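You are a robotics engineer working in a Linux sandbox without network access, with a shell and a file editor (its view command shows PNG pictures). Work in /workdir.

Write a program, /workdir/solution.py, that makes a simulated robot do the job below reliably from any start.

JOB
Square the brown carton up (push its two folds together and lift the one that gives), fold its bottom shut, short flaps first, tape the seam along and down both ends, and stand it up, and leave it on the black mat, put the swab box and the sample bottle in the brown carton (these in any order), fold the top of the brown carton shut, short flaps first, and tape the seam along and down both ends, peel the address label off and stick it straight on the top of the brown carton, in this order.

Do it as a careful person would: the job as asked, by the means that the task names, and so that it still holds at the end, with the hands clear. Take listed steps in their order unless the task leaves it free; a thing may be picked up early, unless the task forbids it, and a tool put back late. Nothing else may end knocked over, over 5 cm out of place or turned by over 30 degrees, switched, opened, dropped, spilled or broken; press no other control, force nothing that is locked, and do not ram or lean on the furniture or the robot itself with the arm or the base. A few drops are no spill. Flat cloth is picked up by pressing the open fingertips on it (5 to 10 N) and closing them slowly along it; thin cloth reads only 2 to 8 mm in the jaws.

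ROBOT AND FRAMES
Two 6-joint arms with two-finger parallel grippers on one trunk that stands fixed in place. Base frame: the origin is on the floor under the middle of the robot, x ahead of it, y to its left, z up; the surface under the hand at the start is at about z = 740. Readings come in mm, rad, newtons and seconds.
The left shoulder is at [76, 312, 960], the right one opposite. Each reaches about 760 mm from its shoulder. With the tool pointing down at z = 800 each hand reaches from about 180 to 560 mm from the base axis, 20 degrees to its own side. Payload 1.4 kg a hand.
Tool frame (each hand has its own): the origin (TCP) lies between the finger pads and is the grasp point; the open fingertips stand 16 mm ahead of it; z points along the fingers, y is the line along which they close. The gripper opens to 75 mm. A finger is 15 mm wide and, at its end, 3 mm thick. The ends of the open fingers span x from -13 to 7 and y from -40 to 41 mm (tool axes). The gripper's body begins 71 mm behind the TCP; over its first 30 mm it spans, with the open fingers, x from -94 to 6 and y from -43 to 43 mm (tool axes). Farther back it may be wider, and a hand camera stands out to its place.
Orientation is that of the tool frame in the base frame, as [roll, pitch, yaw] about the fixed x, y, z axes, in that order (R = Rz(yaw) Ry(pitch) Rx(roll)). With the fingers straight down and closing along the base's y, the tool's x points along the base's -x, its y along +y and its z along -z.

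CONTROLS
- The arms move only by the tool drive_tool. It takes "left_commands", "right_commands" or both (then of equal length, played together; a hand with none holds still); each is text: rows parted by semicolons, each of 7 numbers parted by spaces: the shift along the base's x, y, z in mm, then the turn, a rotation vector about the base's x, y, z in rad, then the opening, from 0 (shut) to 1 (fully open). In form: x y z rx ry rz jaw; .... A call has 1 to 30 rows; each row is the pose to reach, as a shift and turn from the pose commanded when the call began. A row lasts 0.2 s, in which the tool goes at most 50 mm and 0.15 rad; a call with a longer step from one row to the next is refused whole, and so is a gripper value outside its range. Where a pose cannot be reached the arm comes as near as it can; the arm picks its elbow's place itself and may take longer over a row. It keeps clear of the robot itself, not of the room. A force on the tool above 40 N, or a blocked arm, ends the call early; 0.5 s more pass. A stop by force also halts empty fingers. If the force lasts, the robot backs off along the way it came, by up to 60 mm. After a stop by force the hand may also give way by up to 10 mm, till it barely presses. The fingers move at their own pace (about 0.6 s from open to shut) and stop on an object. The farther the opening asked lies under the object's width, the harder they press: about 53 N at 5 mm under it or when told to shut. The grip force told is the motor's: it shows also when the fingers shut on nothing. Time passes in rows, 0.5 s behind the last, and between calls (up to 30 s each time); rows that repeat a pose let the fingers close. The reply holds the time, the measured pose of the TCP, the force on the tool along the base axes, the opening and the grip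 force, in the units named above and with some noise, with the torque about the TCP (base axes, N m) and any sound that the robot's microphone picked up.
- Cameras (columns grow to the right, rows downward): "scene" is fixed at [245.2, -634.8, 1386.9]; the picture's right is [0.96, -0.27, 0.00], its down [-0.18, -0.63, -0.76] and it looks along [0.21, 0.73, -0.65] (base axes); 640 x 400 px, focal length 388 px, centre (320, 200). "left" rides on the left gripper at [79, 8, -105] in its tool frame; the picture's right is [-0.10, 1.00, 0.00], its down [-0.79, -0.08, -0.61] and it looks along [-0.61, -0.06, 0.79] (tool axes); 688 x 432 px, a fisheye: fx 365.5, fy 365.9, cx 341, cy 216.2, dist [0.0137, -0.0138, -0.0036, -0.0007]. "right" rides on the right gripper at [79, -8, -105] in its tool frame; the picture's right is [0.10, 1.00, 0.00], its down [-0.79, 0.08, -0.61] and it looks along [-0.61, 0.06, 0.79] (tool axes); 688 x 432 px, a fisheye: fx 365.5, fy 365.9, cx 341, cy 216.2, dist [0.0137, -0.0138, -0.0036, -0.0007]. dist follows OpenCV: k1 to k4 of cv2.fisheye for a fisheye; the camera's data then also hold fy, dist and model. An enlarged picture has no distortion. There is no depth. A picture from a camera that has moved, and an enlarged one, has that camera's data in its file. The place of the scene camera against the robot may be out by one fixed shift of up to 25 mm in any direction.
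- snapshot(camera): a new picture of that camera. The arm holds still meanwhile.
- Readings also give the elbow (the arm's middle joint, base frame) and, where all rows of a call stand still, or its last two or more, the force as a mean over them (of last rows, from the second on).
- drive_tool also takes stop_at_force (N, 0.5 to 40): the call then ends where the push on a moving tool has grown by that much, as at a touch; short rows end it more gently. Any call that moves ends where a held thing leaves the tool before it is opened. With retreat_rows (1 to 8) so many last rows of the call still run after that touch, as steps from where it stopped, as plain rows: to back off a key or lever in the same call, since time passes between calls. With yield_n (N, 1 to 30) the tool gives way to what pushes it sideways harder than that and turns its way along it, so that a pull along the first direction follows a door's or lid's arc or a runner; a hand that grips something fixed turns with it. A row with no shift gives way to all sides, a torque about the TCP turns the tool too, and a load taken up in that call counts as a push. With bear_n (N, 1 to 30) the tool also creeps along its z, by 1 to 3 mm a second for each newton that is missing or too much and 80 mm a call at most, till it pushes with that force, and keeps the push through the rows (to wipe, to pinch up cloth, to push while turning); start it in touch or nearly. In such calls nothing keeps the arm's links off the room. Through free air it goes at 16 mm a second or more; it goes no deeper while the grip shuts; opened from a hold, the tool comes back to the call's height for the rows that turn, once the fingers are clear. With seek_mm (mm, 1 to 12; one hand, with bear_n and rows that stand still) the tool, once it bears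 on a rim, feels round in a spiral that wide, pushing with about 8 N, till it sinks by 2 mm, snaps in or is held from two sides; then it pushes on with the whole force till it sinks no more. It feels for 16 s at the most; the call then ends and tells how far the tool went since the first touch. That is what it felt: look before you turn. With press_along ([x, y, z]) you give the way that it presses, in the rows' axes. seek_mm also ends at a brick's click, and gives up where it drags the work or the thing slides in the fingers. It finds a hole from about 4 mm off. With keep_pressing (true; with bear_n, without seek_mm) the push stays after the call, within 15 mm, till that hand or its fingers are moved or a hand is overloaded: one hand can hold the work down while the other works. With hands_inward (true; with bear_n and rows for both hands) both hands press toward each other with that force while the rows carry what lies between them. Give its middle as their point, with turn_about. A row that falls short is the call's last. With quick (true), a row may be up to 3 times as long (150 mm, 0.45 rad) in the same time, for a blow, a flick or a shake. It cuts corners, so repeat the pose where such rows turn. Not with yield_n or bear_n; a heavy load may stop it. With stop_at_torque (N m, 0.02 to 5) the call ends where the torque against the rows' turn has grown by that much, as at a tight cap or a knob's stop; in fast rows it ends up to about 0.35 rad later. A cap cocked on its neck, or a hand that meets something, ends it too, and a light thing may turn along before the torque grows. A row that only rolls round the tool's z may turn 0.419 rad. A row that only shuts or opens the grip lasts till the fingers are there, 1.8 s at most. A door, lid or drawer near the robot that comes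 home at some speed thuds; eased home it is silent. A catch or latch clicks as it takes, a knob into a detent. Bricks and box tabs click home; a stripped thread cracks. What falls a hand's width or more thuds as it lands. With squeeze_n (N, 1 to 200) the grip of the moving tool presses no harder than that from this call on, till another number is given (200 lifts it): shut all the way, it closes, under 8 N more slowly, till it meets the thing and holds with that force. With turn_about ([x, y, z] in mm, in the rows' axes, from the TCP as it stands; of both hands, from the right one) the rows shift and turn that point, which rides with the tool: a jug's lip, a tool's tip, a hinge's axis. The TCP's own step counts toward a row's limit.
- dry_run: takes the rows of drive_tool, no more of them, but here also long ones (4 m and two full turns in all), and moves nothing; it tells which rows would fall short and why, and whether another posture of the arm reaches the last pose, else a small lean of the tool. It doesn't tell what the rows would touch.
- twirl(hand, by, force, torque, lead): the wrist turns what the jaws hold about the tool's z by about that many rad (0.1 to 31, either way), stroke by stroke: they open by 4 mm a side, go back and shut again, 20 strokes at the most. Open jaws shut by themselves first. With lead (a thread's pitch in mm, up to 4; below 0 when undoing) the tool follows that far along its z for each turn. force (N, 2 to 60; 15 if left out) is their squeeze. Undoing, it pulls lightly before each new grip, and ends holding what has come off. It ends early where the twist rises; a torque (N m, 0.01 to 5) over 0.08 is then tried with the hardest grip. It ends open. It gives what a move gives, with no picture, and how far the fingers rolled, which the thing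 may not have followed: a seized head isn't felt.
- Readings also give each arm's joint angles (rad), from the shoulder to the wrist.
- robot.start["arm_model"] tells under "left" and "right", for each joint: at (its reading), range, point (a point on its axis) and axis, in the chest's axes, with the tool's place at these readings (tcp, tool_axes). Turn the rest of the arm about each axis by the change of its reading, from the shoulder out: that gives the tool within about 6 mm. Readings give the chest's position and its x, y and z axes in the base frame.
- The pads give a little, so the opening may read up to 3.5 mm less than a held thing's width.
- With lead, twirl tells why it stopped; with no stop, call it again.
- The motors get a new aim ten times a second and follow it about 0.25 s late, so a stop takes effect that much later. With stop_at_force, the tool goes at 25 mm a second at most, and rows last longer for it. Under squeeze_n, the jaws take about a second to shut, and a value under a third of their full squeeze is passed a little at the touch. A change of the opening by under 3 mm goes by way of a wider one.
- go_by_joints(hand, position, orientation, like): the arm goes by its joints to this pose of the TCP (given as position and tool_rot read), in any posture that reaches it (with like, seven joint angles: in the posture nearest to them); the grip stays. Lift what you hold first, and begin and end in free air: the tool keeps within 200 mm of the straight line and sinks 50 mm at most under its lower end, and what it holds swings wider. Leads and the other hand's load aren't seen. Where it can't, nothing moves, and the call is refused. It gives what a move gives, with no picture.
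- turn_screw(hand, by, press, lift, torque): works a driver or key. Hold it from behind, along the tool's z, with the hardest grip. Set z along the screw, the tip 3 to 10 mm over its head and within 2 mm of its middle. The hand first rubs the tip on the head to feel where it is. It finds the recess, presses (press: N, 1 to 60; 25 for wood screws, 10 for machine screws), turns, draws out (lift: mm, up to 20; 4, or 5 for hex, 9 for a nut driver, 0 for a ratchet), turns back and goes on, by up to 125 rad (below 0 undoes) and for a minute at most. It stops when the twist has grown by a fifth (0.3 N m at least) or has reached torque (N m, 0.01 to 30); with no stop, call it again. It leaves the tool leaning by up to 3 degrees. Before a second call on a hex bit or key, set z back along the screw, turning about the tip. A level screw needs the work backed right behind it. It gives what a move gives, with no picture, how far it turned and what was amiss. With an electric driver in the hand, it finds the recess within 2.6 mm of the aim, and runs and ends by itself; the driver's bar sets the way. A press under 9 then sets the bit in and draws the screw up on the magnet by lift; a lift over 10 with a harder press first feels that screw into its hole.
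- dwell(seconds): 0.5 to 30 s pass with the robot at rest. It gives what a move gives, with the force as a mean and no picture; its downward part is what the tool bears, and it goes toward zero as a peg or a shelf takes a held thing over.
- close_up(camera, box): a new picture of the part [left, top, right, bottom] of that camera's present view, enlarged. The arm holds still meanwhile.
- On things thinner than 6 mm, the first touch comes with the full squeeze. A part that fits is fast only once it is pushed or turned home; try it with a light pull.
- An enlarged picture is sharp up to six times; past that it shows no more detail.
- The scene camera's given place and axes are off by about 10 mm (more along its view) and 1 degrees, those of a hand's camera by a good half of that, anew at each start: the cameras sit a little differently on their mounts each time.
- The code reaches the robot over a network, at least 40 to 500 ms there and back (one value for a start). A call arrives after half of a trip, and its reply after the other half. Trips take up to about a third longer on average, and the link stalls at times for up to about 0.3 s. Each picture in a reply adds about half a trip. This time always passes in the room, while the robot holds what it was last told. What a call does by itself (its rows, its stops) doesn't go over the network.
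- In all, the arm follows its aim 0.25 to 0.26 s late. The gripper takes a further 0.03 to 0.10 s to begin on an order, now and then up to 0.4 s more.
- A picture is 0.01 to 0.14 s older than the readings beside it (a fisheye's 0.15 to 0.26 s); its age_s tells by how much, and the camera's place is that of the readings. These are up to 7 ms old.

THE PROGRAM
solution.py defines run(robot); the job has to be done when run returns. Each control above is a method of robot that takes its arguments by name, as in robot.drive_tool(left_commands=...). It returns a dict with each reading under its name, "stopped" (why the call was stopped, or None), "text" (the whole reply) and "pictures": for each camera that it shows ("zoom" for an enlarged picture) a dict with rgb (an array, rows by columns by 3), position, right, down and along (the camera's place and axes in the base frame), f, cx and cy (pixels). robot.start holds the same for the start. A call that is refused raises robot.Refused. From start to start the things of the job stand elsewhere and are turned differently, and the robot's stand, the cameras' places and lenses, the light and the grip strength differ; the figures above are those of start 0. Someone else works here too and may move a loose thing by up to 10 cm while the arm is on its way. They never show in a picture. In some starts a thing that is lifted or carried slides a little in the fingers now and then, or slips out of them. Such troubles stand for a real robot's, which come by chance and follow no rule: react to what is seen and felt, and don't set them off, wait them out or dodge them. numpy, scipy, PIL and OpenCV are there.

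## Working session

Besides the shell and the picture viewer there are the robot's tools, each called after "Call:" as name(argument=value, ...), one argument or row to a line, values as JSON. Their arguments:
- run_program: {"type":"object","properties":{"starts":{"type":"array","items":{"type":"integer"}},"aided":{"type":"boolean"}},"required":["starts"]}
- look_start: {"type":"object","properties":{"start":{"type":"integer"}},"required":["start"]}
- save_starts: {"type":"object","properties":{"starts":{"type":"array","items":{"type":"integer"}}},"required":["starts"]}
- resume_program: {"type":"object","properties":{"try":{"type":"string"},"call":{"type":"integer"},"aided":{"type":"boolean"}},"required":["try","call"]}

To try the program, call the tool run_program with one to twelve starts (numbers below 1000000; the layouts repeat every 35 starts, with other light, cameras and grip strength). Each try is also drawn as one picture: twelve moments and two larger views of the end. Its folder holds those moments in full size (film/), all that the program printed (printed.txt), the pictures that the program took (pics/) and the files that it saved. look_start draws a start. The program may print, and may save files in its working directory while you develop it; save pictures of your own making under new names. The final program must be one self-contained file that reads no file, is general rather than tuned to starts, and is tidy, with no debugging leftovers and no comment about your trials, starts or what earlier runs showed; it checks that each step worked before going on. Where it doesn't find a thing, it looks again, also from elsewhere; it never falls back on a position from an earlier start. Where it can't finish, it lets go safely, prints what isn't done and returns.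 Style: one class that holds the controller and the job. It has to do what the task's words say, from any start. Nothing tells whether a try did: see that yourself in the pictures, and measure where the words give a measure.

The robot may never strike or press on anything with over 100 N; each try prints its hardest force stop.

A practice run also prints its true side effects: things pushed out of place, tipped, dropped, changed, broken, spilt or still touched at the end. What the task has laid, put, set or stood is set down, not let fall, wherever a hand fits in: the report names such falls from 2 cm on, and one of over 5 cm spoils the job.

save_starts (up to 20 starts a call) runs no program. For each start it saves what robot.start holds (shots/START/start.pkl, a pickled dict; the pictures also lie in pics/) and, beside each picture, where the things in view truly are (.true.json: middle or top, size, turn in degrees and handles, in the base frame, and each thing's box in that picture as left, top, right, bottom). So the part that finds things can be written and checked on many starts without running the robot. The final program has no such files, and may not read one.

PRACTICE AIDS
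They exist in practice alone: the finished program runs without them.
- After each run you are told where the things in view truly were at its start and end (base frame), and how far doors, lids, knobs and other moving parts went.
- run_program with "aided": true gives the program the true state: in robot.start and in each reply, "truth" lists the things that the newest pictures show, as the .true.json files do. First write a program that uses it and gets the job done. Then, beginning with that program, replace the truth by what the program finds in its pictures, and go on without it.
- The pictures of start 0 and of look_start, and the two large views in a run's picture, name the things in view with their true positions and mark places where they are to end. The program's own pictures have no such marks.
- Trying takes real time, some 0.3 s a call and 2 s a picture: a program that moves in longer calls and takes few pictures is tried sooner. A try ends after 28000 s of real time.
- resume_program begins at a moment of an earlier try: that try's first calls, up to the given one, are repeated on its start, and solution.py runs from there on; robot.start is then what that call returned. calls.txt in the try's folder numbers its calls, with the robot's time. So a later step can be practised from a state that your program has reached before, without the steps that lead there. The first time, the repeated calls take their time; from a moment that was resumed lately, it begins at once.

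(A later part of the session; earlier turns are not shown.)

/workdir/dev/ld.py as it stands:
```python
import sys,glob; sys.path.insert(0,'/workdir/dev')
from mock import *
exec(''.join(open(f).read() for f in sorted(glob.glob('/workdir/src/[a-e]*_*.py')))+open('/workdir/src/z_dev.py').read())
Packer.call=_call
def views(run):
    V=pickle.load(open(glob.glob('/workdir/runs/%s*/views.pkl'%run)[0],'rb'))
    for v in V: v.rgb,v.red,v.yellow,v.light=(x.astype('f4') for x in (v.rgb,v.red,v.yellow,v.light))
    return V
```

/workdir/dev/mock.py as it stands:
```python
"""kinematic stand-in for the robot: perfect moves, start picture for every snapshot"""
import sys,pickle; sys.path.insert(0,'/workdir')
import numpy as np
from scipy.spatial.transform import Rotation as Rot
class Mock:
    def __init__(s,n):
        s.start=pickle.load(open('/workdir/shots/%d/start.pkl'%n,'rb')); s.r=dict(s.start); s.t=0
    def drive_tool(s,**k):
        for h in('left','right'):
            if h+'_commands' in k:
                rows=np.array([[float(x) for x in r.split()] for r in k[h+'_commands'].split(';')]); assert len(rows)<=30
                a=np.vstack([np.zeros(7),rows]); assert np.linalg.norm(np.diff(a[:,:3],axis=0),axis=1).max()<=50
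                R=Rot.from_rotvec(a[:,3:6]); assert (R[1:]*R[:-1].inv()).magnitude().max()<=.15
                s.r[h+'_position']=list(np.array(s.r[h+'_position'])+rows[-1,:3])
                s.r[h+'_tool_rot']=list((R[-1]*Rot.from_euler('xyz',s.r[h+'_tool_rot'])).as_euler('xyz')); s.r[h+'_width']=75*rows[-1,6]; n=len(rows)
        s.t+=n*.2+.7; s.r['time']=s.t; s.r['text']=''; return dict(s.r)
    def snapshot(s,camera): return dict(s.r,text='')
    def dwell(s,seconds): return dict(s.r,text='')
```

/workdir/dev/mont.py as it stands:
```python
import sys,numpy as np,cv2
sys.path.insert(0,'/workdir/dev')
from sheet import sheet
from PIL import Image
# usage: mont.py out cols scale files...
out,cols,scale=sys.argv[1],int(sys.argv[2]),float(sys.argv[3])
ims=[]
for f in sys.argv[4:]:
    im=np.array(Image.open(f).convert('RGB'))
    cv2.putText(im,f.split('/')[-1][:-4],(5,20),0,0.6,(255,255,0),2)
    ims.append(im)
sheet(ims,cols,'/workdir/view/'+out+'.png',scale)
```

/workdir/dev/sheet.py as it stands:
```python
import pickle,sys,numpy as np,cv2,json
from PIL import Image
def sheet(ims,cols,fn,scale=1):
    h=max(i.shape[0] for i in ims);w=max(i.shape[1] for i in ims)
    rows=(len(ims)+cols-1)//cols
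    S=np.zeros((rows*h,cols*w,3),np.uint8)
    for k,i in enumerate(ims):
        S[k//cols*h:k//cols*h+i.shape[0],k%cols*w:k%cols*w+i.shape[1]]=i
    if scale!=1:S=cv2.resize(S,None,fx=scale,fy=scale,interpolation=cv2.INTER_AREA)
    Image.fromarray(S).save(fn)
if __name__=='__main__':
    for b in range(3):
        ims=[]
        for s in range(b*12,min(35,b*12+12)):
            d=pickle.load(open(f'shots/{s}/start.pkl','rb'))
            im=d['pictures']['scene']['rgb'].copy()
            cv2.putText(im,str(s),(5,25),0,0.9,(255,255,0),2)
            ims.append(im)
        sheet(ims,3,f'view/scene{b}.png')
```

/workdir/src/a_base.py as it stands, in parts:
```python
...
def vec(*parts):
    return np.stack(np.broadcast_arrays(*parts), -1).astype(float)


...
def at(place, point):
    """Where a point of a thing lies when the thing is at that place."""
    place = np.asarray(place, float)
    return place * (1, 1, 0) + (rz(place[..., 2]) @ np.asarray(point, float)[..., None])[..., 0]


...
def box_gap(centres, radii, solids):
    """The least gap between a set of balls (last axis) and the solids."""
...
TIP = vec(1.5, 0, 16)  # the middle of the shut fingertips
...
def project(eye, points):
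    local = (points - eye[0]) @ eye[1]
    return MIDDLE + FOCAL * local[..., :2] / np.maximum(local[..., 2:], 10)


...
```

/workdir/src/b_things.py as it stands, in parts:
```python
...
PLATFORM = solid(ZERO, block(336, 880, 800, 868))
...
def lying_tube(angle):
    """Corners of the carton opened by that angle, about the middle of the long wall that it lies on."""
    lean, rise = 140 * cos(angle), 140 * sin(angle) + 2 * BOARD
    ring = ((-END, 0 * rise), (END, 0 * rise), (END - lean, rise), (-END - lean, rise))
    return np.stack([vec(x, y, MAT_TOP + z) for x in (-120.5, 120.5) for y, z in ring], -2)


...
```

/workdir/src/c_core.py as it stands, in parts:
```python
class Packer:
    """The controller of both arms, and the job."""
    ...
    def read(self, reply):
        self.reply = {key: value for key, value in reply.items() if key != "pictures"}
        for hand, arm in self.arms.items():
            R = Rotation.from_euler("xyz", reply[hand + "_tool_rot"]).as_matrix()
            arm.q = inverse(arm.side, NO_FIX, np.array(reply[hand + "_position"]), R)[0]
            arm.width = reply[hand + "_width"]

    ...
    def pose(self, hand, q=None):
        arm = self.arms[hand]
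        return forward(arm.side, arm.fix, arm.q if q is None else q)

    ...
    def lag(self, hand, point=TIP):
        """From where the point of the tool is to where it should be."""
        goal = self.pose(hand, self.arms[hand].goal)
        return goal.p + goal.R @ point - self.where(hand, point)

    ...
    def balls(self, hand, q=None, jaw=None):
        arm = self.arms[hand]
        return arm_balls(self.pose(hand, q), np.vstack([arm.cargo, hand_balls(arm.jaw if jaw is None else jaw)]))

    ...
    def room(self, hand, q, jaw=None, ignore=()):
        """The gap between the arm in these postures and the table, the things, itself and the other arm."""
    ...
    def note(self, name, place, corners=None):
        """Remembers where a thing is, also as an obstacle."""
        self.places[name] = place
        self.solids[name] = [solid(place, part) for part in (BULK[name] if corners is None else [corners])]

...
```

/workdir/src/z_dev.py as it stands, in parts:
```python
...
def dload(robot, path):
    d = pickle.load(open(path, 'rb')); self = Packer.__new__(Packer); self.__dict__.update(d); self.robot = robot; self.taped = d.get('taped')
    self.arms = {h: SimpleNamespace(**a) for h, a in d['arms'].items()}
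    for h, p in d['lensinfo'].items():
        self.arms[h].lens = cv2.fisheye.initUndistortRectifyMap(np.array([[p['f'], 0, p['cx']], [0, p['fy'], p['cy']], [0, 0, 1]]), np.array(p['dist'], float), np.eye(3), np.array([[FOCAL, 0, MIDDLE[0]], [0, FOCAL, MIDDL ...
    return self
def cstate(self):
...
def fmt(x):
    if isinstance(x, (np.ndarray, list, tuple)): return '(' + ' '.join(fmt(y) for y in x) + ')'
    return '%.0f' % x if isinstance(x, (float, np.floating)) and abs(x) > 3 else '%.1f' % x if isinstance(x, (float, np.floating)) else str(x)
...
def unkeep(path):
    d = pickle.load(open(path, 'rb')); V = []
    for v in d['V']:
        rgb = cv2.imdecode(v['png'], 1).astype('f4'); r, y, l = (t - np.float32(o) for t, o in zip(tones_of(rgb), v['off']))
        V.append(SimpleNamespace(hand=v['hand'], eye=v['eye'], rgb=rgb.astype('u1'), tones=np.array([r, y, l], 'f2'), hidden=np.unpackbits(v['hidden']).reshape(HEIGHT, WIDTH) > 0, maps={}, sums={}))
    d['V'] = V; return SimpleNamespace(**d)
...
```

```bash
cd /workdir; sed -n '/^DONE 5/,/TROUBLE travel/p' runs/093_start21/log.txt | sed -E 's/ t90//; s/LW[=~][0-9]+ ?//; s/[LR]B[=~](89|90|91|92) ?//g' | cut -c1-170 | head -70
```

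```text
DONE 5 fold the short bottom flaps call 138 time 270.7
142 see (459 -49 9) 1 (604 709 632 616 542 564) (0.8 0.9) C=[388 -60 863] y-79 
142 plan right (0.0 30 41 -11) 16
142 plan left (0.0 49 35 -0.7) 13
150 fold 0 (5 13) (2.0 2.0) l(389 -58 971) F(-1 2 -1) r(522 -37 964) F(3 0 7) C=[405 -70 863] y-74 BB=32 FT=3 
151 fold 19 (13 20) (1.2 0.1) l(396 -58 964) F(-5 1 -1) r(516 -40 963) F(7 3 7) C=[402 -71 863] y-75 BB=34 FB=2 FT=4 
152 fold 27 (19 21) (2.1 0.0) l(400 -57 960) F(-8 -1 0) r(515 -43 962) F(7 3 10) C=[403 -70 863] y-79 t89 BB=34 FB=6 FT=7 
153 fold 33 (22 25) (3 0.9) l(401 -57 954) F(-8 -1 1) r(513 -45 961) F(8 2 13) C=[402 -70 862] y-81 t89 BB=35 FB=7 FT=10 
154 fold 36 (34 38) (5 2.2) l(406 -50 948) F(-6 1 0) r(502 -45 957) F(6 1 10) C=[409 -67 862] y-89 t89 BB=52 FB=4 FT=12 
155 fold 48 (57 76) (5 1.8) l(423 -42 942) F(-3 1 0) r(464 -55 936) F(1 1 10) C=[431 -76 869] y-107 t81 BB=27 FB=-3 FT=2 
156 fold 71 (82 84) (4 0.0) l(432 -44 924) F(-2 2 2) r(452 -51 928) F(0 0 19) C=[432 -76 868] y-118 t81 BB=32 FB=-3 FT=14 
157 fold 90 (98 104) (2.3 0.0) l(436 -46 911) F(0 1 2) r(458 -55 901) F(2 0 1) C=[437 -54 863] y-124 BB=27 LB=88 RB=88
159 off l(436 -44 1001) F(0 2 -2) r(442 -63 981) F(1 0 -1) C=[438 -54 863] y-124 BB=27 LB=88 RB=88
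164 see (502 -96 -37) 3 (441 481 472 497 488 467) (0.9 0.8) C=[439 -53 863] y-124 BB=27 LB=88 RB=88
164 plan right (25 14 37 18) 17
164 plan left (25 42 35 1.5) 17
169 held (72 38 65) l(439 -17 1013) F(1 0 1) r(476 -138 853) F(1 0 2) C=[373 -16 864] y-128 BB=27 LB=88 RB=88
171 fold 0 (7) (2.0) l(463 -33 972) F(-3 1 -2) r(476 -138 853) F(0 -1 2) C=[372 -16 863] y-128 BB=27 LB=88 RB=88
172 fold 25 (27) (1.0) l(478 -46 967) F(-3 1 -1) r(476 -138 853) F(0 0 3) C=[372 -16 863] y-128 BB=27 LB=88 RB=88
173 fold 45 (45) (0.7) l(489 -55 956) F(-2 2 -1) r(476 -139 853) F(1 0 3) C=[385 -12 864] y-134 BB=27 LB=88 RB=88
174 fold 63 (62) (0.6) l(497 -60 943) F(-4 3 0) r(476 -139 853) F(0 -1 2) C=[394  -9 864] y-139 BB=26 LB=88 RB=88
175 fold 80 (80) (0.8) l(500 -64 927) F(-8 4 0) r(477 -140 853) F(2 -2 4) C=[397  -9 864] y-141 BB=26 LB=88 RB=88
176 fold 90 (88) (0.8) l(502 -65 920) F(-5 3 0) r(477 -140 853) F(1 -2 3) C=[400  -8 864] y-142 BB=25 RB=88
178 off l(503 -66 1001) F(7 -3 3) r(474 -141 998) F(-3 -1 -2) C=[401  -5 863] y-144 BB=24 RB=88
182 see (444 -64 -55) 1 (661 735 649 703 608 625) (0.8 0.8) C=[401  -5 863] y-144 BB=24 RB=88
182 plan right (0.0 15 40 -2.7) 16
182 plan left (0.0 43 34 -2.9) 16
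186 fold 0 (4 6) (2.0 2.0) l(405 -4 971) F(-3 1 -2) r(483 -122 968) F(3 1 0) C=[410 -11 864] y-146 BB=24 RB=88
187 fold 18 (17 15) (1.3 1.1) l(409 -16 967) F(-1 2 1) r(479 -113 968) F(4 1 1) C=[413 -16 869] y-146 t92 BB=35 FB=3 RB=88
188 fold 29 (27 25) (1.5 1.6) l(414 -22 963) F(-4 4 0) r(476 -104 968) F(3 -1 2) C=[416 -22 869] y-143 t92 BB=47 FB=5 RB=88
189 fold 39 (41 42) (2.0 2.3) l(423 -31 958) F(-3 1 -2) r(464 -96 957) F(1 0 1) C=[433 -36 863] y-147 BB=27 RB=88
190 fold 55 (56 60) (1.6 1.7) l(430 -40 949) F(-4 2 0) r(455 -88 945) F(0 0 0) C=[442 -44 864] y-149 BB=27 RB=88
191 fold 70 (71 72) (1.4 1.0) l(433 -45 936) F(-3 1 0) r(453 -82 935) F(-1 0 0) C=[445 -48 865] y-151 t91 BB=27 RB=88
192 fold 85 (83 85) (1.3 0.7) l(434 -48 924) F(0 0 2) r(451 -80 923) F(0 0 1) C=[450 -52 865] y-153 t91 BB=27 RB=88
193 fold 90 (90 90) (1.6 0.6) l(434 -48 918) F(-4 2 -1) r(452 -79 918) F(1 -1 1) C=[452 -53 863] y-154 t91 BB=27 RB=88
195 off l(435 -50 1001) F(-5 3 -2) r(452 -81 1000) F(0 0 -2) C=[452 -54 863] y-154 t91 BB=27 RB=88
200 see (484 -123 -66) 3 (526 569 548 581 557 537) (0.9 0.9) C=[452 -55 863] y-154 t91 BB=27 RB=88
200 plan right (25 12 38 15) 16
200 plan left (25 58 27 22) 16
205 held (89 26 67) l(467 -24 1016) F(-3 0 -1) r(434 -174 852) F(1 -1 7) C=[420  -7 867] y-157 t91 BB=28 FT=2 RB=88
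210 fold 0 (3) (2.0) l(477 -46 970) F(1 3 12) r(438 -173 853) F(2 1 6) C=[424  -8 864] y-158 BB=28 FB=14 RB=88
211 fold 21 (17) (1.5) l(478 -59 960) F(2 2 11) r(437 -173 853) F(0 1 5) C=[423  -8 863] y-159 BB=28 FB=2 RB=88
212 fold 35 (32) (2.2) l(482 -70 957) F(-1 4 13) r(437 -173 853) F(1 0 5) C=[423  -8 863] y-159 BB=28 FB=12 RB=88
213 fold 50 (51) (2.5) l(488 -85 951) F(4 -4 15) r(437 -173 853) F(1 1 5) C=[422  -7 863] y-159 BB=28 FB=28 FT=2 RB=88
214 fold 69 (72) (2.4) l(492 -94 934) F(-2 0 11) r(433 -170 852) F(1 2 7) C=[418   1 863] y-156 BB=25 BT=-4 FB=50 FT~2 RB=88
215 fold 90 (96) (1.9) l(493 -96 913) F(-1 0 10) r(433 -168 854) F(0 -1 9) C=[414   9 862] y-156 BB=18 BT=-8 FB=69 FT~2 RB=88
217 off l(480 -82 973) F(5 -3 0) r(432 -165 997) F(1 1 1) C=[407  12 863] y-155 BB=19 FB=39 FT=2 RB=88
221 see (442 -63 -68) 2 (511 557 604 534 580 584) (0.9 0.8) C=[418   8 863] y-158 BB=19 FB=39 RB=88
221 plan left (25 48 29 14) 17
221 plan right (25 15 40 -2.9) 16
225 held (-16 -0.2 5) l(466 -17 913) F(-1 0 24) r(502 -144 1014) F(-2 -1 0) C=[418   8 863] y-158 BB=19 FB=90 
227 fold 0 (7) (2.0) l(467 -17 913) F(-2 1 23) r(490 -118 969) F(2 0 1) C=[419   8 863] y-158 BB=19 FB=90 
228 fold 25 (25) (1.0) l(467 -17 913) F(-2 0 24) r(484 -103 966) F(0 -2 -1) C=[419   8 863] y-158 BB=26 FB=90 
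229 fold 43 (38) (1.0) l(467 -17 913) F(-3 1 24) r(482 -91 960) F(1 -1 2) C=[417  10 863] y-158 BB=36 FB=90 FT=4 
230 fold 56 (49) (1.7) l(467 -16 913) F(-2 1 24) r(480 -84 952) F(1 -3 3) C=[415  16 863] y-158 BB=42 BT=-5 FB=90 FT=8 
231 fold 67 (63) (2.7) l(468 -15 910) F(-3 1 24) r(476 -80 941) F(0 -4 1) C=[411  29 859] y-158 t89 BB=41 BT=-10 FB=90 FT=19 
232 fold 81 (70) (3) l(469 -15 911) F(-3 1 24) r(480 -84 932) F(1 -5 6) C=[411  29 859] y-158 t89 BB=42 BT=-10 FB=90 FT=19 
233 fold 88 (75) (5) l(469 -15 910) F(-3 0 22) r(483 -86 926) F(1 -7 7) C=[411  29 859] y-158 t89 BB=43 BT=-11 FB=90 FT=19 
234 fold 90 (79) (7) l(469 -15 910) F(-3 1 23) r(483 -90 923) F(0 -7 8) C=[411  30 859] y-158 t89 BB=41 BT=-11 FB=90 FT=19 
235 fold 90 (81) (9) l(469 -15 910) F(-2 1 22) r(482 -90 922) F(3 -5 10) C=[411  30 859] y-158 t89 BB=40 BT=-11 FB=90 FT=19 
236 fold 90 (82) (9) l(469 -15 910) F(-2 1 23) r(482 -91 921) F(3 -6 10) C=[411  30 859] y-158 t89 BB=39 BT=-11 FB=90 FT=19 
237 fold 90 (82) (9) l(469 -15 910) F(-3 2 23) r(482 -91 921) F(5 -5 10) C=[411  30 859] y-158 t89 BB=39 BT=-11 FB=90 FT=19 
TROUBLE move<_dmove<lift_off<fold_held<fold_long<close RuntimeError('the left hand cannot reach [ 469.  -15. 1001.]')
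247 see (416 -11 -67) 2 (645 668 705 661 697 667) (0.9 0.8) C=[397  61 863] y-160 BB=27 FB=53 FT=9 
247 plan left (24 45 28 3) 16
247 plan right (24 15 40 -4) 16
251 held (-14 -2.8 7) l(437 38 912) F(0 0 25) r(475 -91 1011) F(1 0 -1) C=[394  70 861] y-160 t89 BB=27 BT=-6 FB=90 FT=15 
253 fold 0 (7) (2.0) l(437 38 912) F(0 0 24) r(465 -65 967) F(0 -2 -1) C=[394  70 861] y-160 t89 BB=27 BT=-6 FB=90 FT=15 
254 fold 25 (28) (1.0) l(437 38 912) F(-1 0 24) r(457 -47 963) F(0 0 1) C=[394  70 861] y-160 t89 BB=27 BT=-6 FB=90 FT=16 
255 fold 46 (44) (0.4) l(437 38 911) F(-1 -1 24) r(455 -36 953) F(-2 -2 1) C=[392  75 859] y-160 t89 BB=31 BT=-7 FB=90 FT=19 
```

```bash
cd /workdir; sed -n '/^DONE 3/,/^DONE 5/p' runs/093_start21/log.txt | sed -E 's/ t90//; s/LW[=~][0-9]+ ?//' | cut -c1-170 | tail -22; sed -n 140,152p runs/093_start21/calls.txt | cut -c1-200; grep -h -A1 "^DONE 5" runs/093_start*/log.txt >/dev/null; for d in runs/093_start*; do echo ${d##*_} $(sed -n '/^DONE 5/,/^DONE 6/p' $d/log.txt | head -5 | tail -4| sed -E 's/ t90//; s/LW[=~][0-9]+ ?//; s/[LR]B[=~][0-9]+ ?//g; s/ l\([^)]*\)//; s/ r\([^)]*\)//; s/[0-9] \([0-9 ]{20,}\) \([^)]*\)//'); done; ls runs/093_start21/film
```

```text
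104 carry 9 l(421 42 911) F(1 2 4) r(456 -137 911) F(3 -2 2) C=[353 -60 863] y-50 
105 carry None l(414 79 944) F(2 0 -1) r(467 -176 945) F(2 1 1) C=[355 -67 863] y-53 
109 standing_tube (426 -50 36) 67 C=[355 -66 863] y-53 
109 plan (20) 15
112 true 2 l(370 32 946) F(1 -1 1) r(489 -131 945) F(4 2 1) C=[355 -66 863] y-53 
113 true 3 l(369 34 947) F(-1 1 0) r(490 -131 946) F(2 1 1) C=[355 -66 863] y-53 
114 true 4 l(443 57 949) F(-1 0 1) r(482 -144 948) F(3 1 0) C=[394 -79 865] y-78 
115 true 6 l(446 56 946) F(2 -2 1) r(481 -144 948) F(-1 -1 1) C=[388 -62 863] y-79 
116 true 7 l(447 56 1000) F(-5 3 -3) r(481 -144 999) F(-7 -3 -3) C=[388 -62 863] y-79 
120 standing_tube (461 -45 10) 94 C=[388 -62 863] y-79 
DONE 4 stand the carton on end call 120 time 227.3
125 see (462 -49 10) 0 (897 817 788 756 723 690) (1.0 0.9) C=[388 -62 863] y-79 
125 plan 12 (12)
130 fold 0 (4 1.9) (2.0 2.0) l(416 47 968) F(-1 0 1) r(450 -156 968) F(-3 0 0) C=[388 -62 863] y-79 
131 fold 30 (29 28) (1.4 1.7) l(420 23 962) F(-2 5 2) r(446 -132 961) F(4 -2 4) C=[389 -62 863] y-79 LB=26 RB=26
132 fold 56 (53 55) (1.5 2.1) l(423 5 948) F(-2 3 3) r(443 -113 945) F(4 -2 4) C=[389 -62 863] y-79 LB=51 RB=54
133 fold 81 (79 79) (1.9 2.2) l(426 -6 925) F(2 0 4) r(441 -104 925) F(-3 -3 3) C=[389 -62 863] y-79 LB=79 RB=78
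134 fold 107 (107 107) (2.2 2.4) l(426 -5 900) F(-5 4 3) r(441 -105 900) F(-4 -2 2) C=[389 -62 863] y-79 LB=106 RB=106
135 fold 135 (133 135) (2.3 2.5) l(424 5 876) F(0 1 2) r(443 -114 877) F(0 1 2) C=[389 -62 863] y-79 LB=132 RB=131
136 fold 154 (151 153) (2.5 2.5) l(422 17 866) F(0 -1 1) r(445 -127 866) F(4 4 2) C=[389 -62 863] y-79 LB=148 RB=148
138 off l(422 16 996) F(-5 5 -4) r(444 -127 997) F(-6 -3 -4) C=[388 -60 863] y-79 LB=89 RB=89
DONE 5 fold the short bottom flaps call 138 time 270.7
140 274.9 s snapshot
141 277.6 s drive_tool
142 277.8 s snapshot
143 282.0 s drive_tool
144 287.2 s drive_tool
145 288.0 s drive_tool
146 289.4 s drive_tool
147 290.4 s drive_tool
148 291.5 s drive_tool
149 292.5 s drive_tool
150 294.0 s drive_tool
151 295.4 s drive_tool
152 296.6 s drive_tool
start10 138 see (456 -66 9) C=[384 -78 863] y-81 138 plan right (0.0 29 41 -12) 16 138 plan left (0.0 48 35 -0.1) 13 142 fold 0 (-0.8 0.3) (2.0 2.0) F(-4 1 -1) F(5 0 0) C=[380 -78 863] y-81 BB=7 FB=5
start12 160 see (460 -74 6) C=[388 -81 863] y-84 160 plan right (0.0 28 40 1.3) 16 160 plan left (0.0 48 35 -1.3) 13 164 fold 0 (1.2 -0.2) (2.0 2.0) F(-4 3 -1) F(5 0 1) C=[384 -76 863] y-86 BB=6 FB=5
start15 143 see (458 -63 8) C=[386 -71 863] y-81 143 plan right (0.0 29 40 9) 16 143 plan left (0.0 48 35 -1.5) 14 149 fold 0 (2.0 -1.2) (2.0 2.0) F(-6 2 0) F(6 0 1) C=[383 -63 863] y-87 BB=8 FB=6
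start16 133 see (485 -74 7) C=[412 -78 863] y-84 133 plan right (0.0 34 41 -18) 16 133 plan left (0.0 48 36 -0.0) 12 137 fold 0 (-1.5 -1.7) (2.0 2.0) F(-3 0 1) F(6 1 1) C=[405 -78 863] y-84 BB=8 FB=7
start17 127 see (460 -64 8) C=[388 -75 863] y-82 127 plan right (0.0 29 40 -2.7) 16 127 plan left (0.0 48 35 -0.5) 13 132 fold 0 (-1.2 0.1) (2.0 2.0) F(-4 1 1) F(-1 0 -1) C=[384 -73 863] y-83 BB=6 FB=5
start18 143 see (397 -63 4) C=[325 -66 863] y-84 143 plan right (0.0 14 40 -2.8) 16 143 plan left (0.0 42 34 -3) 16 147 fold 0 (-0.1 1.0) (2.0 2.0) F(-4 1 0) F(6 2 2) C=[322 -66 863] y-84 BB=6 FB=5
start19 140 see (458 -75 9) C=[386 -84 863] y-81 140 plan right (0.0 30 40 -0.6) 16 140 plan left (0.0 48 35 -0.8) 13 145 fold 0 (-1.1 -1.6) (2.0 2.0) F(-4 1 1) F(5 1 2) C=[380 -83 863] y-82 BB=6 FB=6
start20 148 see (459 -65 6) C=[385 -75 863] y-81 148 plan right (0.0 28 40 -3.0) 16 148 plan left (0.0 48 35 -1.4) 14 152 fold 0 (-0.1 1.1) (2.0 2.0) F(-4 2 0) F(7 1 1) C=[380 -68 863] y-83 BB=7 FB=6
start21 142 see (459 -49 9) C=[388 -60 863] y-79 142 plan right (0.0 30 41 -11) 16 142 plan left (0.0 49 35 -0.7) 13 150 fold 0 (5 13) (2.0 2.0) F(-1 2 -1) F(3 0 7) C=[405 -70 863] y-74 BB=32 FT=3
start22 125 see (456 -76 9) C=[385 -85 863] y-79 125 plan right (0.0 29 40 -0.5) 16 125 plan left (0.0 48 35 -0.7) 13 129 fold 0 (-0.9 0.1) (2.0 2.0) F(-2 -2 2) F(6 1 2) C=[378 -84 863] y-80 BB=6 FB=5
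start23 143 see (459 -62 7) C=[386 -70 863] y-82 143 plan right (0.0 28 40 -4) 16 143 plan left (0.0 48 35 -0.8) 13 147 fold 0 (0.1 -0.6) (2.0 2.0) F(-4 2 1) F(3 1 0) C=[382 -69 863] y-84 BB=6 FB=5
start6 160 see (399 -72 4) C=[327 -78 863] y-86 160 plan right (0.0 15 40 -2.7) 16 160 plan left (0.0 42 34 -3) 16 166 fold 0 (0.1 1.1) (2.0 2.0) F(-2 0 0) F(0 -1 -2) C=[326 -77 863] y-87 BB=5 FB=4
00_0s.png
01_26s.png
02_60s.png
03_85s.png
04_112s.png
05_143s.png
06_202s.png
07_259s.png
08_328s.png
09_412s.png
10_572s.png
11_660s.png
```

```bash
cd /workdir; for s in 6 10 15; do echo == $s; grep -A6 -m1 "TROUBLE tape_along" runs/093_start$s/log.txt | sed -E 's/[BFLR]B[=~](89|90|91|92) ?//g; s/ t90//; s/LW[=~][0-9]+ ?//; s/l\([^)]*\) F\([^)]*\) //' | cut -c1-150; done; for d in runs/09[23]_start*; do echo -n "${d##*/} "; grep -E " roll (-58|-28|1.5|32|62|92) " $d/log.txt | awk '{printf "%s", ($3=="-58"?" ":"") (/rip/?"r":/snap/?"S":".")}'; echo; done; grep -A3 -m1 "TROUBLE tape_along" runs/093_start1[05]/log.txt | grep -o "^.*see" ; ls runs/093_start10/v*see.jpg runs/093_start15/v*see.jpg| head -30 | xargs -n1 basename | tr '\n' ' '
```

```text
== 6
TROUBLE tape_along<tape<close RuntimeError('the tape does not follow the roller')
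   [221] heard: thud
   [221] stopped in row 19 (right hand): the held thing left the tool; the commanded pose is now the measured one (11 -22 118 74 -0.1 0.9) (65 26 77 -
TROUBLE drive<travel<put<put_away RuntimeError('a move was cut short: stopped in row 19 (right hand): the held thing left the tool; the commanded pose
230 locate gun (478 -380 144) (32 -43 -15) 0.0 1.1 C=[340 -72 864] y-89 
230 locate gun (344 -549 256) (-101 -212 98) 0.3 0.1 C=[340 -72 864] y-89 
232 locate gun (392 -369 179) (-53 -32 20) 0.0 1.0 C=[340 -72 864] y-89 
== 10
TROUBLE tape_along<tape<close RuntimeError('the tape does not follow the roller')
   [194] heard: snap
206 put gun (570 -263 55) r(543 -314 819) F(5 0 -1) C=[387 -74 863] y-84 
211 see (460 -68 6) 5 (329 409 436 477 517 539) (0.9 0.8) C=[387 -74 863] y-84 
215 locate gun (573 -263 55) (3 -0.5 0.4) 0.9 1.0 C=[387 -74 863] y-84 
217 locate gun (576 -261 54) (2.5 1.8 -1.0) 0.8 1.0 C=[387 -74 863] y-84 
220 grip gun 22 2.8 r(559 -311 750) F(2 0 2) C=[387 -74 863] y-84 
== 15
TROUBLE tape_along<tape<close RuntimeError('the tape does not follow the roller')
   [230] heard: snap
244 put gun (565 -274 79) r(560 -325 818) F(6 -1 -1) C=[397 -60 863] y-89 
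250 see (469 -65 0.3) 5 (325 410 430 434 472 493) (1.0 0.9) C=[397 -60 863] y-89 
254 locate gun (568 -247 79) (3 27 -0.4) 0.4 1.0 C=[397 -60 863] y-89 
254 locate gun (568 -247 79) (3 27 -0.3) 0.4 1.0 C=[397 -60 863] y-89 
256 locate gun (566 -252 80) (1.1 22 0.2) 0.9 1.0 C=[397 -61 863] y-89 
092_start10 
092_start12  rrrrrr
092_start14  rrrrrr . rrrrrr
092_start16 
092_start3  rrrrrr rrrrrr
092_start6  rrrr.. rrrrrr
092_start9  rrrrrr rrrrrr
093_start10  rrrr.. rrrrrr rrrrrr
093_start12  rrrrrr rrrrrr
093_start15  rrr... rrrrrr rrrrrr
093_start16  rrrrrr rrrrrr
093_start17  rrrrrr rrrrrr
093_start18  rrrrrr rrrrrr
093_start19  rrrrrr rrrrrr
093_start20  rrrrrr rrrrrr
093_start21 
093_start22  rrrrrr rrrrrr
093_start23  rrrrrr rrrrrr
093_start6  rr...S
runs/093_start10/log.txt-211 see
runs/093_start15/log.txt-250 see
v10_see.jpg v11_see.jpg v12_see.jpg v16_see.jpg v20_see.jpg v21_see.jpg v22_see.jpg v23_see.jpg v35_see.jpg v36_see.jpg v37_see.jpg v38_see.jpg v39_see.jpg v40_see.jpg v44_see.jpg v45_see.jpg v49_see.jpg v10_see.jpg v11_see.jpg v12_see.jpg v15_see.jpg v19_see.jpg v26_see.jpg v27_see.jpg v28_see.jpg v29_see.jpg v36_see.jpg v37_see.jpg v38_see.jpg v39_see.jpg 
```

```bash
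cd /workdir; python3 - <<'E'
exec(open("/workdir/dev/ld.py").read())
ims=[]
for f in ('093_start10/k12_see','093_start15/k15_see'):
    k=unkeep('/workdir/runs/%s.pkl'%f); print(k.n); row=[]
    for v in k.V:
        c=project(v.eye,at(k.place,(0,0,900))).astype(int); im=cv2.copyMakeBorder(v.rgb,200,200,200,200,0)[c[1]+80:c[1]+320,c[0]+50:c[0]+350,::-1]; row.append(cv2.resize(im,None,fx=1.6,fy=1.6))
    ims.append(np.hstack(row))
cv2.imwrite('/workdir/view/a.png',np.vstack(ims))
E
```

```text
158
196
```

View /workdir/view/a.png

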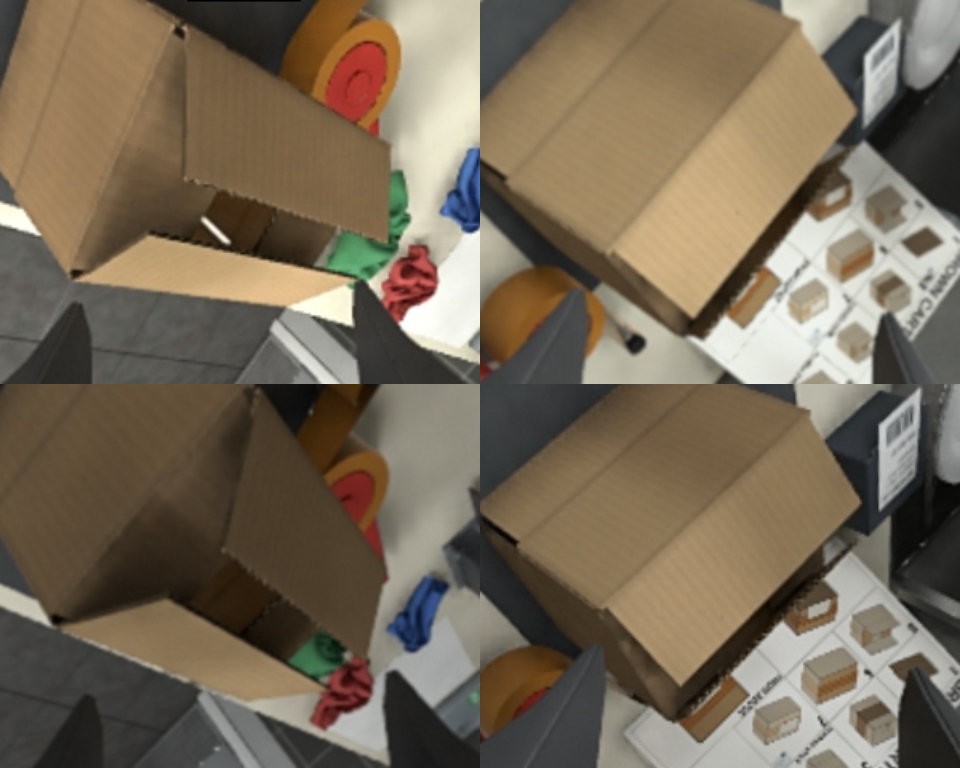

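```bash
cd /workdir; cat > dev/crop.py <<'E'
exec(open("/workdir/dev/ld.py").read())
ims=[]; z=float(sys.argv[1]); sc=float(sys.argv[2])
for f in sys.argv[3:]:
    k=unkeep(glob.glob('/workdir/runs/%s*.pkl'%f)[0]); print(k.n); row=[]
    for v in k.V[:2]:
        c=project(v.eye,at(k.place,(0,0,z))).astype(int); im=cv2.copyMakeBorder(v.rgb,300,300,300,300,0)[c[1]+180:c[1]+420,c[0]+150:c[0]+450,::-1]; row.append(cv2.resize(im,None,fx=sc,fy=sc))
    ims.append(np.hstack(row))
cv2.imwrite('/workdir/view/a.png',np.vstack(ims))
E
python3 dev/crop.py 900 1.3 093_start10/k16_see 093_start15/k19_see
```

```text
211
250
```

View /workdir/view/a.png

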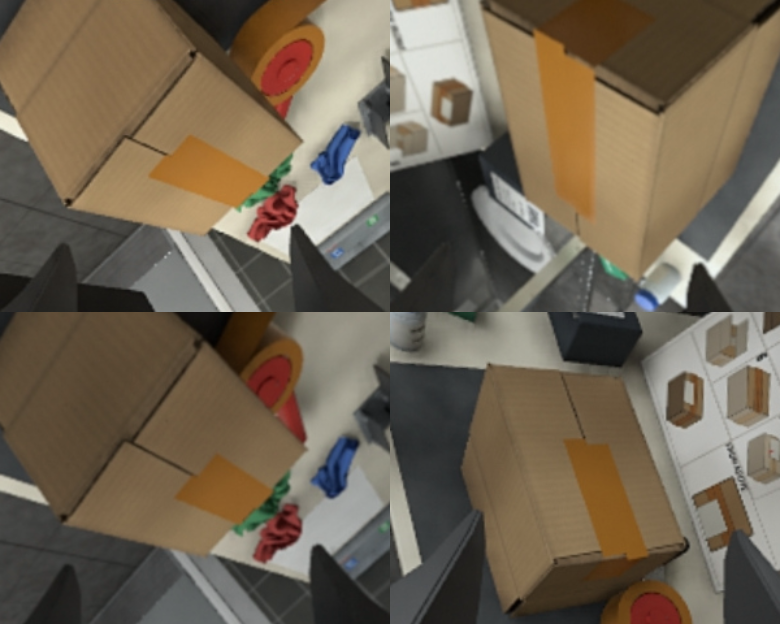

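```bash
cd /workdir; for d in runs/09[23]_start*; do echo -n "${d##*/} "; grep -E " roll (-116|116|-88) " $d/log.txt | awk '{printf "%s", (($3=="-116"&&($4==860||$4==792))||$3=="-88"||($3=="116"&&($4==903||$4==835))?" ":"") (/rip/?"r":/snap/?"S":".")}'; echo -n "  "; grep "plan tape" $d/log.txt | sed 's/.*tape //' | grep -v "(0 0 0)" | tr '\n' ' '; echo; done; grep -E " roll 116 " runs/093_start22/log.txt runs/093_start15/log.txt| cut -c20-170 | sed 's/ l([^)]*) F([^)]*)//'
```

```text
092_start10   
092_start12  rrr r r.r  (204 44 44) (206 44 44) 
092_start14  rrr r rrr rrr . rrr r rrr  (206 42 0) (206 42 44) (202 44 0) (204 44 44) 
092_start16   
092_start3  rrr r rrr rrr r r.r  (204 44 0) (206 44 44) (206 44 16) (12 0 0) (204 44 4) (206 44 44) 
092_start6  rrr r rrr r rrr  (204 44 0) (204 44 44) (204 42 40) (2 0 0) 
092_start9  rrr r r.r rrr r r.r  (202 44 44) (204 42 44) (204 44 42) 
093_start10  rrr r rrr r r.r rrr r rrr  (202 44 0) (202 44 42) (204 44 44) (206 44 0) (206 44 0) (206 44 32) 
093_start12  rrr r r.r rrr r r.r  (206 44 44) (206 44 44) (206 44 44) 
093_start15  rrr r rrr r rrr rrr r r.r  (162 44 0) (206 44 44) (204 44 44) (202 44 44) 
093_start16  rrr r r.r rrr r r.r  (202 44 44) (202 44 44) (206 44 42) 
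093_start17  rrr r r.r rrr r rrr  (206 44 0) (206 44 10) (206 44 44) (206 44 44) (20 0 0) (204 44 10) (206 44 22) (206 44 44) 
093_start18  rrr r r.r rrr r r.r  (204 44 0) (206 44 44) (206 42 44) (202 42 18) (204 42 44) 
093_start19  rrr r r.r rrr r r.r  (204 20 0) (206 42 44) (202 42 0) (202 44 40) 
093_start20  .rr r r.r rrr r r.r  (204 44 0) (204 44 44) (206 44 2) (204 44 44) 
093_start21   
093_start22  .rr r r.r rrr r r.r  (204 44 40) (202 44 28) (8 0 0) (204 44 28) (204 44 42) 
093_start23  rrr r rrr rrr r r.r  (204 44 44) (206 44 44) (204 44 44) 
093_start6  rr. r  
g.txt:185 roll 116 903 165 (2.4 -1.5 11) (-0.7 0.3) heard: rip r(452 213 982) F(0 9 -5) C=[386 -78 863] y-84 t90 BB=90 FB=90 
g.txt:186 roll 116 888 165 (1.3 -1.4 1.4) (-0.6 0.2)  r(453 214 976) F(-1 4 -2) C=[386 -78 863] y-84 t90 BB=90 FB=90 LB=91 LW
g.txt:187 roll 116 871 165 (-0.0 -1.7 1.3) (-0.5 0.2) heard: rip r(454 214 958) F(0 6 -4) C=[386 -78 863] y-84 t90 BB=90 FB=90
g.txt:403 roll 116 835 160 (2.7 -0.3 6) (-0.6 -0.1) heard: rip r(444 212 928) F(0 9 -5) C=[515 -61 794] y-84 t90 BB=90 BT=90 F
g.txt:404 roll 116 820 160 (0.2 -0.7 0.8) (-0.5 -0.1)  r(446 212 919) F(-3 0 -3) C=[515 -61 794] y-84 t90 BB=90 BT=90 FB=90 F
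g.txt:405 roll 116 803 160 (-0.5 -0.8 0.3) (-0.5 -0.1) heard: rip r(446 212 902) F(-3 2 -3) C=[515 -61 794] y-84 t90 BB=90 BT=
g.txt:294 roll 116 903 145 (2.7 5 4) (-0.8 -0.5) heard: rip r(487 185 1034) F(1 9 -5) C=[398 -63 863] y-89 t90 BB=90 FB=90 LB
g.txt:295 roll 116 888 145 (1.3 5 -0.5) (-1.0 -0.5) heard: rip r(489 186 1023) F(0 1 -4) C=[399 -63 863] y-89 t90 BB=90 FB=90
g.txt:296 roll 116 871 145 (0.6 5 0.1) (-1.1 -0.4) heard: rip r(490 186 1005) F(0 1 -3) C=[399 -63 863] y-89 t90 BB=90 FB=90 
g.txt:527 roll 116 835 160 (2.3 2.4 6) (-0.7 -0.2) heard: rip r(445 221 926) F(-2 8 -4) C=[518 -49 794] y-84 t90 BB=90 BT=90 
g.txt:528 roll 116 820 160 (-0.8 1.4 0.7) (-0.6 -0.2)  r(448 222 918) F(-3 -1 -2) C=[518 -49 794] y-84 t90 BB=90 BT=90 FB=90 F
g.txt:529 roll 116 803 160 (-0.9 1.3 -0.1) (-0.5 -0.1) heard: rip r(447 222 902) F(-2 0 -2) C=[518 -49 794] y-84 t90 BB=90 BT
```

```bash
cd /workdir; for s in 10 16 18; do echo == $s; grep -B4 -A16 -m1 "TROUBLE drive<travel<stow" runs/093_start$s/log.txt | sed -E 's/[BFLR]B[=~](8|9)[0-9] ?//g; s/ t90//; s/LW[=~][0-9]+ ?//; s/ r\([^)]*\) F\([^)]*\)//; s/C[=~].*//; s/the commanded pose is now the measured one//' | cut -c1-190 | grep -v "stow l\|TROUBLE"; done; grep -B7 -A3 "46 N" runs/093_start17/log.txt | cut -c1-330 | sed 's/(the readings.*measured one//' | grep -v TROUBLE
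```

```text
== 10
336 grip bottle 37 51 l(385 292 801) F(0 -1 -1) 
337 plan (10 32) 25
   [338] heard: thud
   [338] stopped in row 12 (left hand): the held thing left the tool;  (-1.6 18 114 37 -1.2 1.2) (-10 -22 118 74 -0.4 0.3) (-32 36 45 68 28 -22) (-10 -22 118 74 -0.4 0.4)
346 inside (451 -38 5) 0 
349 locate bottle (558 125 -1.0) (49 30 0.0) 0.0 1.0 
349 locate bottle (549 229 -1.0) (39 133 0.0) 0.8 1.1 
349 plan bottle False (-7 10 0.0 0.0) 26
350 plan bottle False (-7 10 0.0 0.0) 26
352 locate bottle (551 229 -1.0) (2.0 0.7 0.0) 0.9 1.0 
354 locate bottle (550 229 -1.0) (-1.2 -0.3 0.0) 0.9 1.0 
357 grip bottle 37 26 l(551 228 800) F(-4 1 0) 
358 plan (10 32) 25
370 down (-1.3 -1.0 -0.9) l(419 -40 809) F(2 -2 -1) 
373 out l(440 -40 995) F(-1 1 -1) 
375 inside (451 -38 5) 1565 
DONE 9 put the sample bottle in call 375 time 742.2
== 16
293 locate bottle (456 175 0.3) (-0.2 1.6 0.0) 0.9 1.0 
296 grip bottle 37 50 l(459 175 800) F(0 -2 0) 
297 plan (10 31) 14
   [298] stopped in row 8 (left hand): the held thing left the tool;  (-19 36 86 46 -2.7 1.0) (-10 -22 118 74 0.0 0.3) (-30 29 53 59 9 -14) (-10 -22 118 74 0.1 0.2)
306 inside (462 -47 -5) 0 
309 locate bottle (491 118 11) (-14 36 0.0) 0.8 1.0 
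309 plan bottle False (-17 10 0.0 0.0) 12
310 plan bottle False (-18 10 0.0 0.0) 12
312 locate bottle (491 116 11) (0.4 -2.5 0.0) 0.9 1.0 
314 locate bottle (491 117 11) (0.0 1.3 0.0) 0.9 1.0 
317 grip bottle 37 12 l(491 116 799) F(1 0 0) 
318 plan (10 31) 13
332 down (2.0 -1.8 2.3) l(427 -42 806) F(-2 3 -1) 
335 out l(449 -47 994) F(-4 5 -2) 
337 inside (462 -47 -5) 1505 
DONE 9 put the sample bottle in call 337 time 654.1
341 see (460 -48 -7) 0 (564) (0.9 1.0) 
== 18
286 locate bottle (258 208 -2.2) (0.0 -0.7 0.0) 0.9 1.0 
289 grip bottle 37 25 l(260 208 800) F(1 0 0) 
290 plan (10 29) 25
   [291] stopped in row 1 (left hand): the held thing left the tool;  (-23 -3 139 38 0.8 2.0) (-10 -22 118 74 0.1 0.5) (-22 -3 139 38 0.8 2.2) (-10 -22 118 74 0.1 0.4)
299 inside (394 -59 -1.0) 0 
302 locate bottle (252 209 -2.3) (-6 -0.0 0.0) 0.8 1.0 
302 plan bottle False (-23 10 0.0 0.0) 23
303 plan bottle False (-23 10 0.0 0.0) 23
305 locate bottle (255 203 -2.3) (2.3 -6 0.0) 0.9 1.0 
307 locate bottle (255 202 -2.3) (0.2 -1.3 0.0) 0.9 1.0 
310 grip bottle 37 23 l(256 201 801) F(-1 2 -1) 
311 plan (10 29) 25
322 down (0.5 1.3 -0.4) l(360 -60 808) F(0 0 0) 
325 out l(380 -60 994) F(-2 3 -1) 
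327 inside (394 -59 -1.0) 1909 
DONE 9 put the sample bottle in call 327 time 613.1
331 see (393 -55 -1.1) 0 (551) (0.9 1.0) 
64 locate gun (516 -306 10) (0.6 1.9 0.8) 1.0 0.9 C=[400  19 744] y-98 t0 LW=90
67 grip gun 22 34 l(235 335 983) F(1 0 0) r(442 -337 752) F(-1 -1 3) C=[400  19 744] y-98 t0 LW=90
68 plan ((566 -300 84) 18) ((358 -251 -41) 20)
80 put gun (358 -251 -41) l(235 335 983) F(0 1 0) r(289 -213 819) F(0 -1 -1) C=[400  19 744] y-98 t0 LW~90
DONE 3 lay the tape gun ready call 80 time 154.5
84 lying_tube (401 22 -7) 90 C=[400  19 744] y-98 t0 LW=90
84 plan (465 -66 8) (25 10) 29
   [88] stopped in row 4 (right hand): the force on the tool passed its limit at 46 N  (-5 27 130 1.2 -40 -17) (18 17 145 -37 34 56) (-5 27 131 1.1 -40 -17) (18 17 146 -42 36 57)
96 lying_tube (401 21 -9) 90 C=[400  20 744] y-99 t0 LW=91
96 plan (464 -66 8) (25 10) 23
100 carry 5 l(384 133 790) F(2 7 0) r(352 -70 795) F(-2 -7 -1) C=[401  24 744] y-100 t0 LW=91
```

```bash
cd /workdir; grep "^   \[221\] stopped" runs/093_start6/log.txt | cut -c120-; cat > /tmp/t.py <<'E'
exec(open("/workdir/dev/ld.py").read())
P=dload(None,'/workdir/runs/093_start17/step3.pkl'); print(P.arms['right'].fix)
P.note('carton',vec(401,22,-7),lying_tube(90))
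for q in [(18,17,145,-37,34,56),(18,17,146,-42,36,57)]:
    q=np.array(q,float); c,r=P.balls('right',q,0); print(P.pose('right',q).origins.round(), P.pose('right',q).p)
    for n,s in list(P.solids.items())+[('plat',[PLATFORM])]:
        g=np.array([box_gap(c[i:i+1],r[i],s) for i in range(len(c)-2)]); 
        if g.min()<60: print(n,g.min().round(),g.argmin()-len(c),c[g.argmin()].round())
    H=len(c)-17; d=cdist(c[:H],c[-13:])-r[:H,None]-r[-13:]; print('self',d.min(),np.unravel_index(d.argmin(),d.shape),H)
P=dload(None,'/workdir/runs/093_start6/step5.pkl'); print(P.stage,P.places['mat'])
E
python3 /tmp/t.py; sed -n 84,90p runs/093_start17/calls.txt; python3 dev/mont.py a 2 0.8 runs/093_start6/film/09* runs/093_start6/film/11*; ls runs/093_start6/film; sed -n 217,222p runs/093_start6/calls.txt
```

```text
22 118 74 -0.1 0.9) (65 26 77 -11 -67 -34) (11 -22 118 74 -0.1 0.9) (11 9 103 29 -57 30)
[ 0.5 -0.2 -1.1 -3.1  1.  -3.4 -0.3  0.3 -0.2 -0.5  0.2  0.  -1.4 -0.6 -0.8 -0.4 -0.  -0.6]
[[  60. -300.  960.]
 [  79. -293.  960.]
 [ 152. -267. 1212.]
 [ 282. -225. 1000.]
 [ 342. -205.  962.]
 [ 342. -205.  962.]] [384.2 -60.8 878.1]
carton -23.0 -48 [386. -50. 869.]
plat 50.0 -7 [  79. -293.  960.]
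self 21.0530321561087 (np.int64(39), np.int64(5)) 45
[[  60. -300.  960.]
 [  79. -293.  960.]
 [ 152. -267. 1212.]
 [ 278. -226.  997.]
 [ 341. -206.  964.]
 [ 341. -206.  964.]] [383.2 -56.4 889.1]
carton -11.0 -48 [385. -45. 881.]
plat 50.0 -7 [  79. -293.  960.]
self 20.599901957417813 (np.int64(39), np.int64(5)) 45
[ 244.3 -256.   119. ] [334.    9.4   1.6]
84 160.1 s snapshot
85 164.5 s drive_tool
86 167.6 s drive_tool
87 169.0 s drive_tool
88 170.3 s drive_tool
89 171.2 s drive_tool
90 172.5 s drive_tool
00_0s.png
01_30s.png
02_60s.png
03_95s.png
04_120s.png
05_153s.png
06_196s.png
07_253s.png
08_322s.png
09_427s.png
10_530s.png
11_633s.png
217 493.3 s drive_tool
218 494.4 s drive_tool
219 496.4 s drive_tool
220 497.7 s drive_tool
221 502.6 s drive_tool
222 503.7 s drive_tool
```

View /workdir/view/a.png

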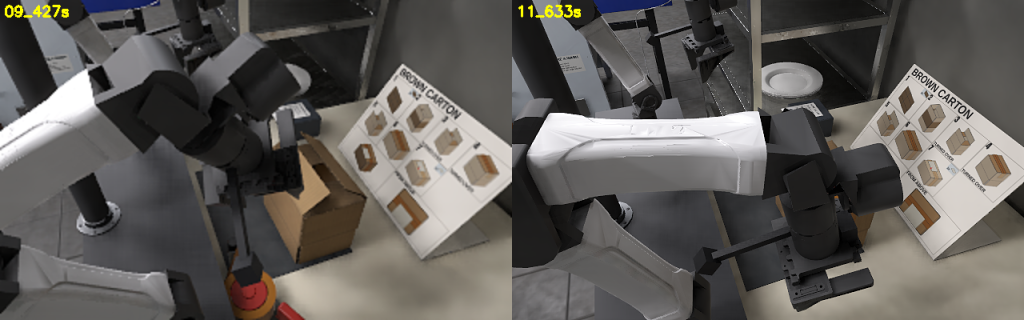

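```bash
cd /workdir; cat >> src/z_dev.py <<'E'
_travel = Packer.travel
PATHS = False
def _dtravel(self, hand, *a, **k):
    marks = _travel(self, hand, *a, **k)
    if PATHS:
        print(self.n, 'travel', hand, 'lag', fmt(self.lag(hand)), 'F', fmt(np.array(self.reply[hand + '_ft_force'])), cstate(self))
        for p, q in zip(marks, marks[1:]):
            Q = np.linspace(p, q, 9); pose = self.pose(hand, Q); print('     ', fmt(q), fmt((pose.p + pose.R @ TIP)[[4, 8]]), fmt(self.room(hand, Q)))
    return marks
Packer.travel = _dtravel
E
PREP="globals()['PATHS']=True" ./res 093_start17 4 4
```

```text
093_start17 call 80
2248 solution.py
```

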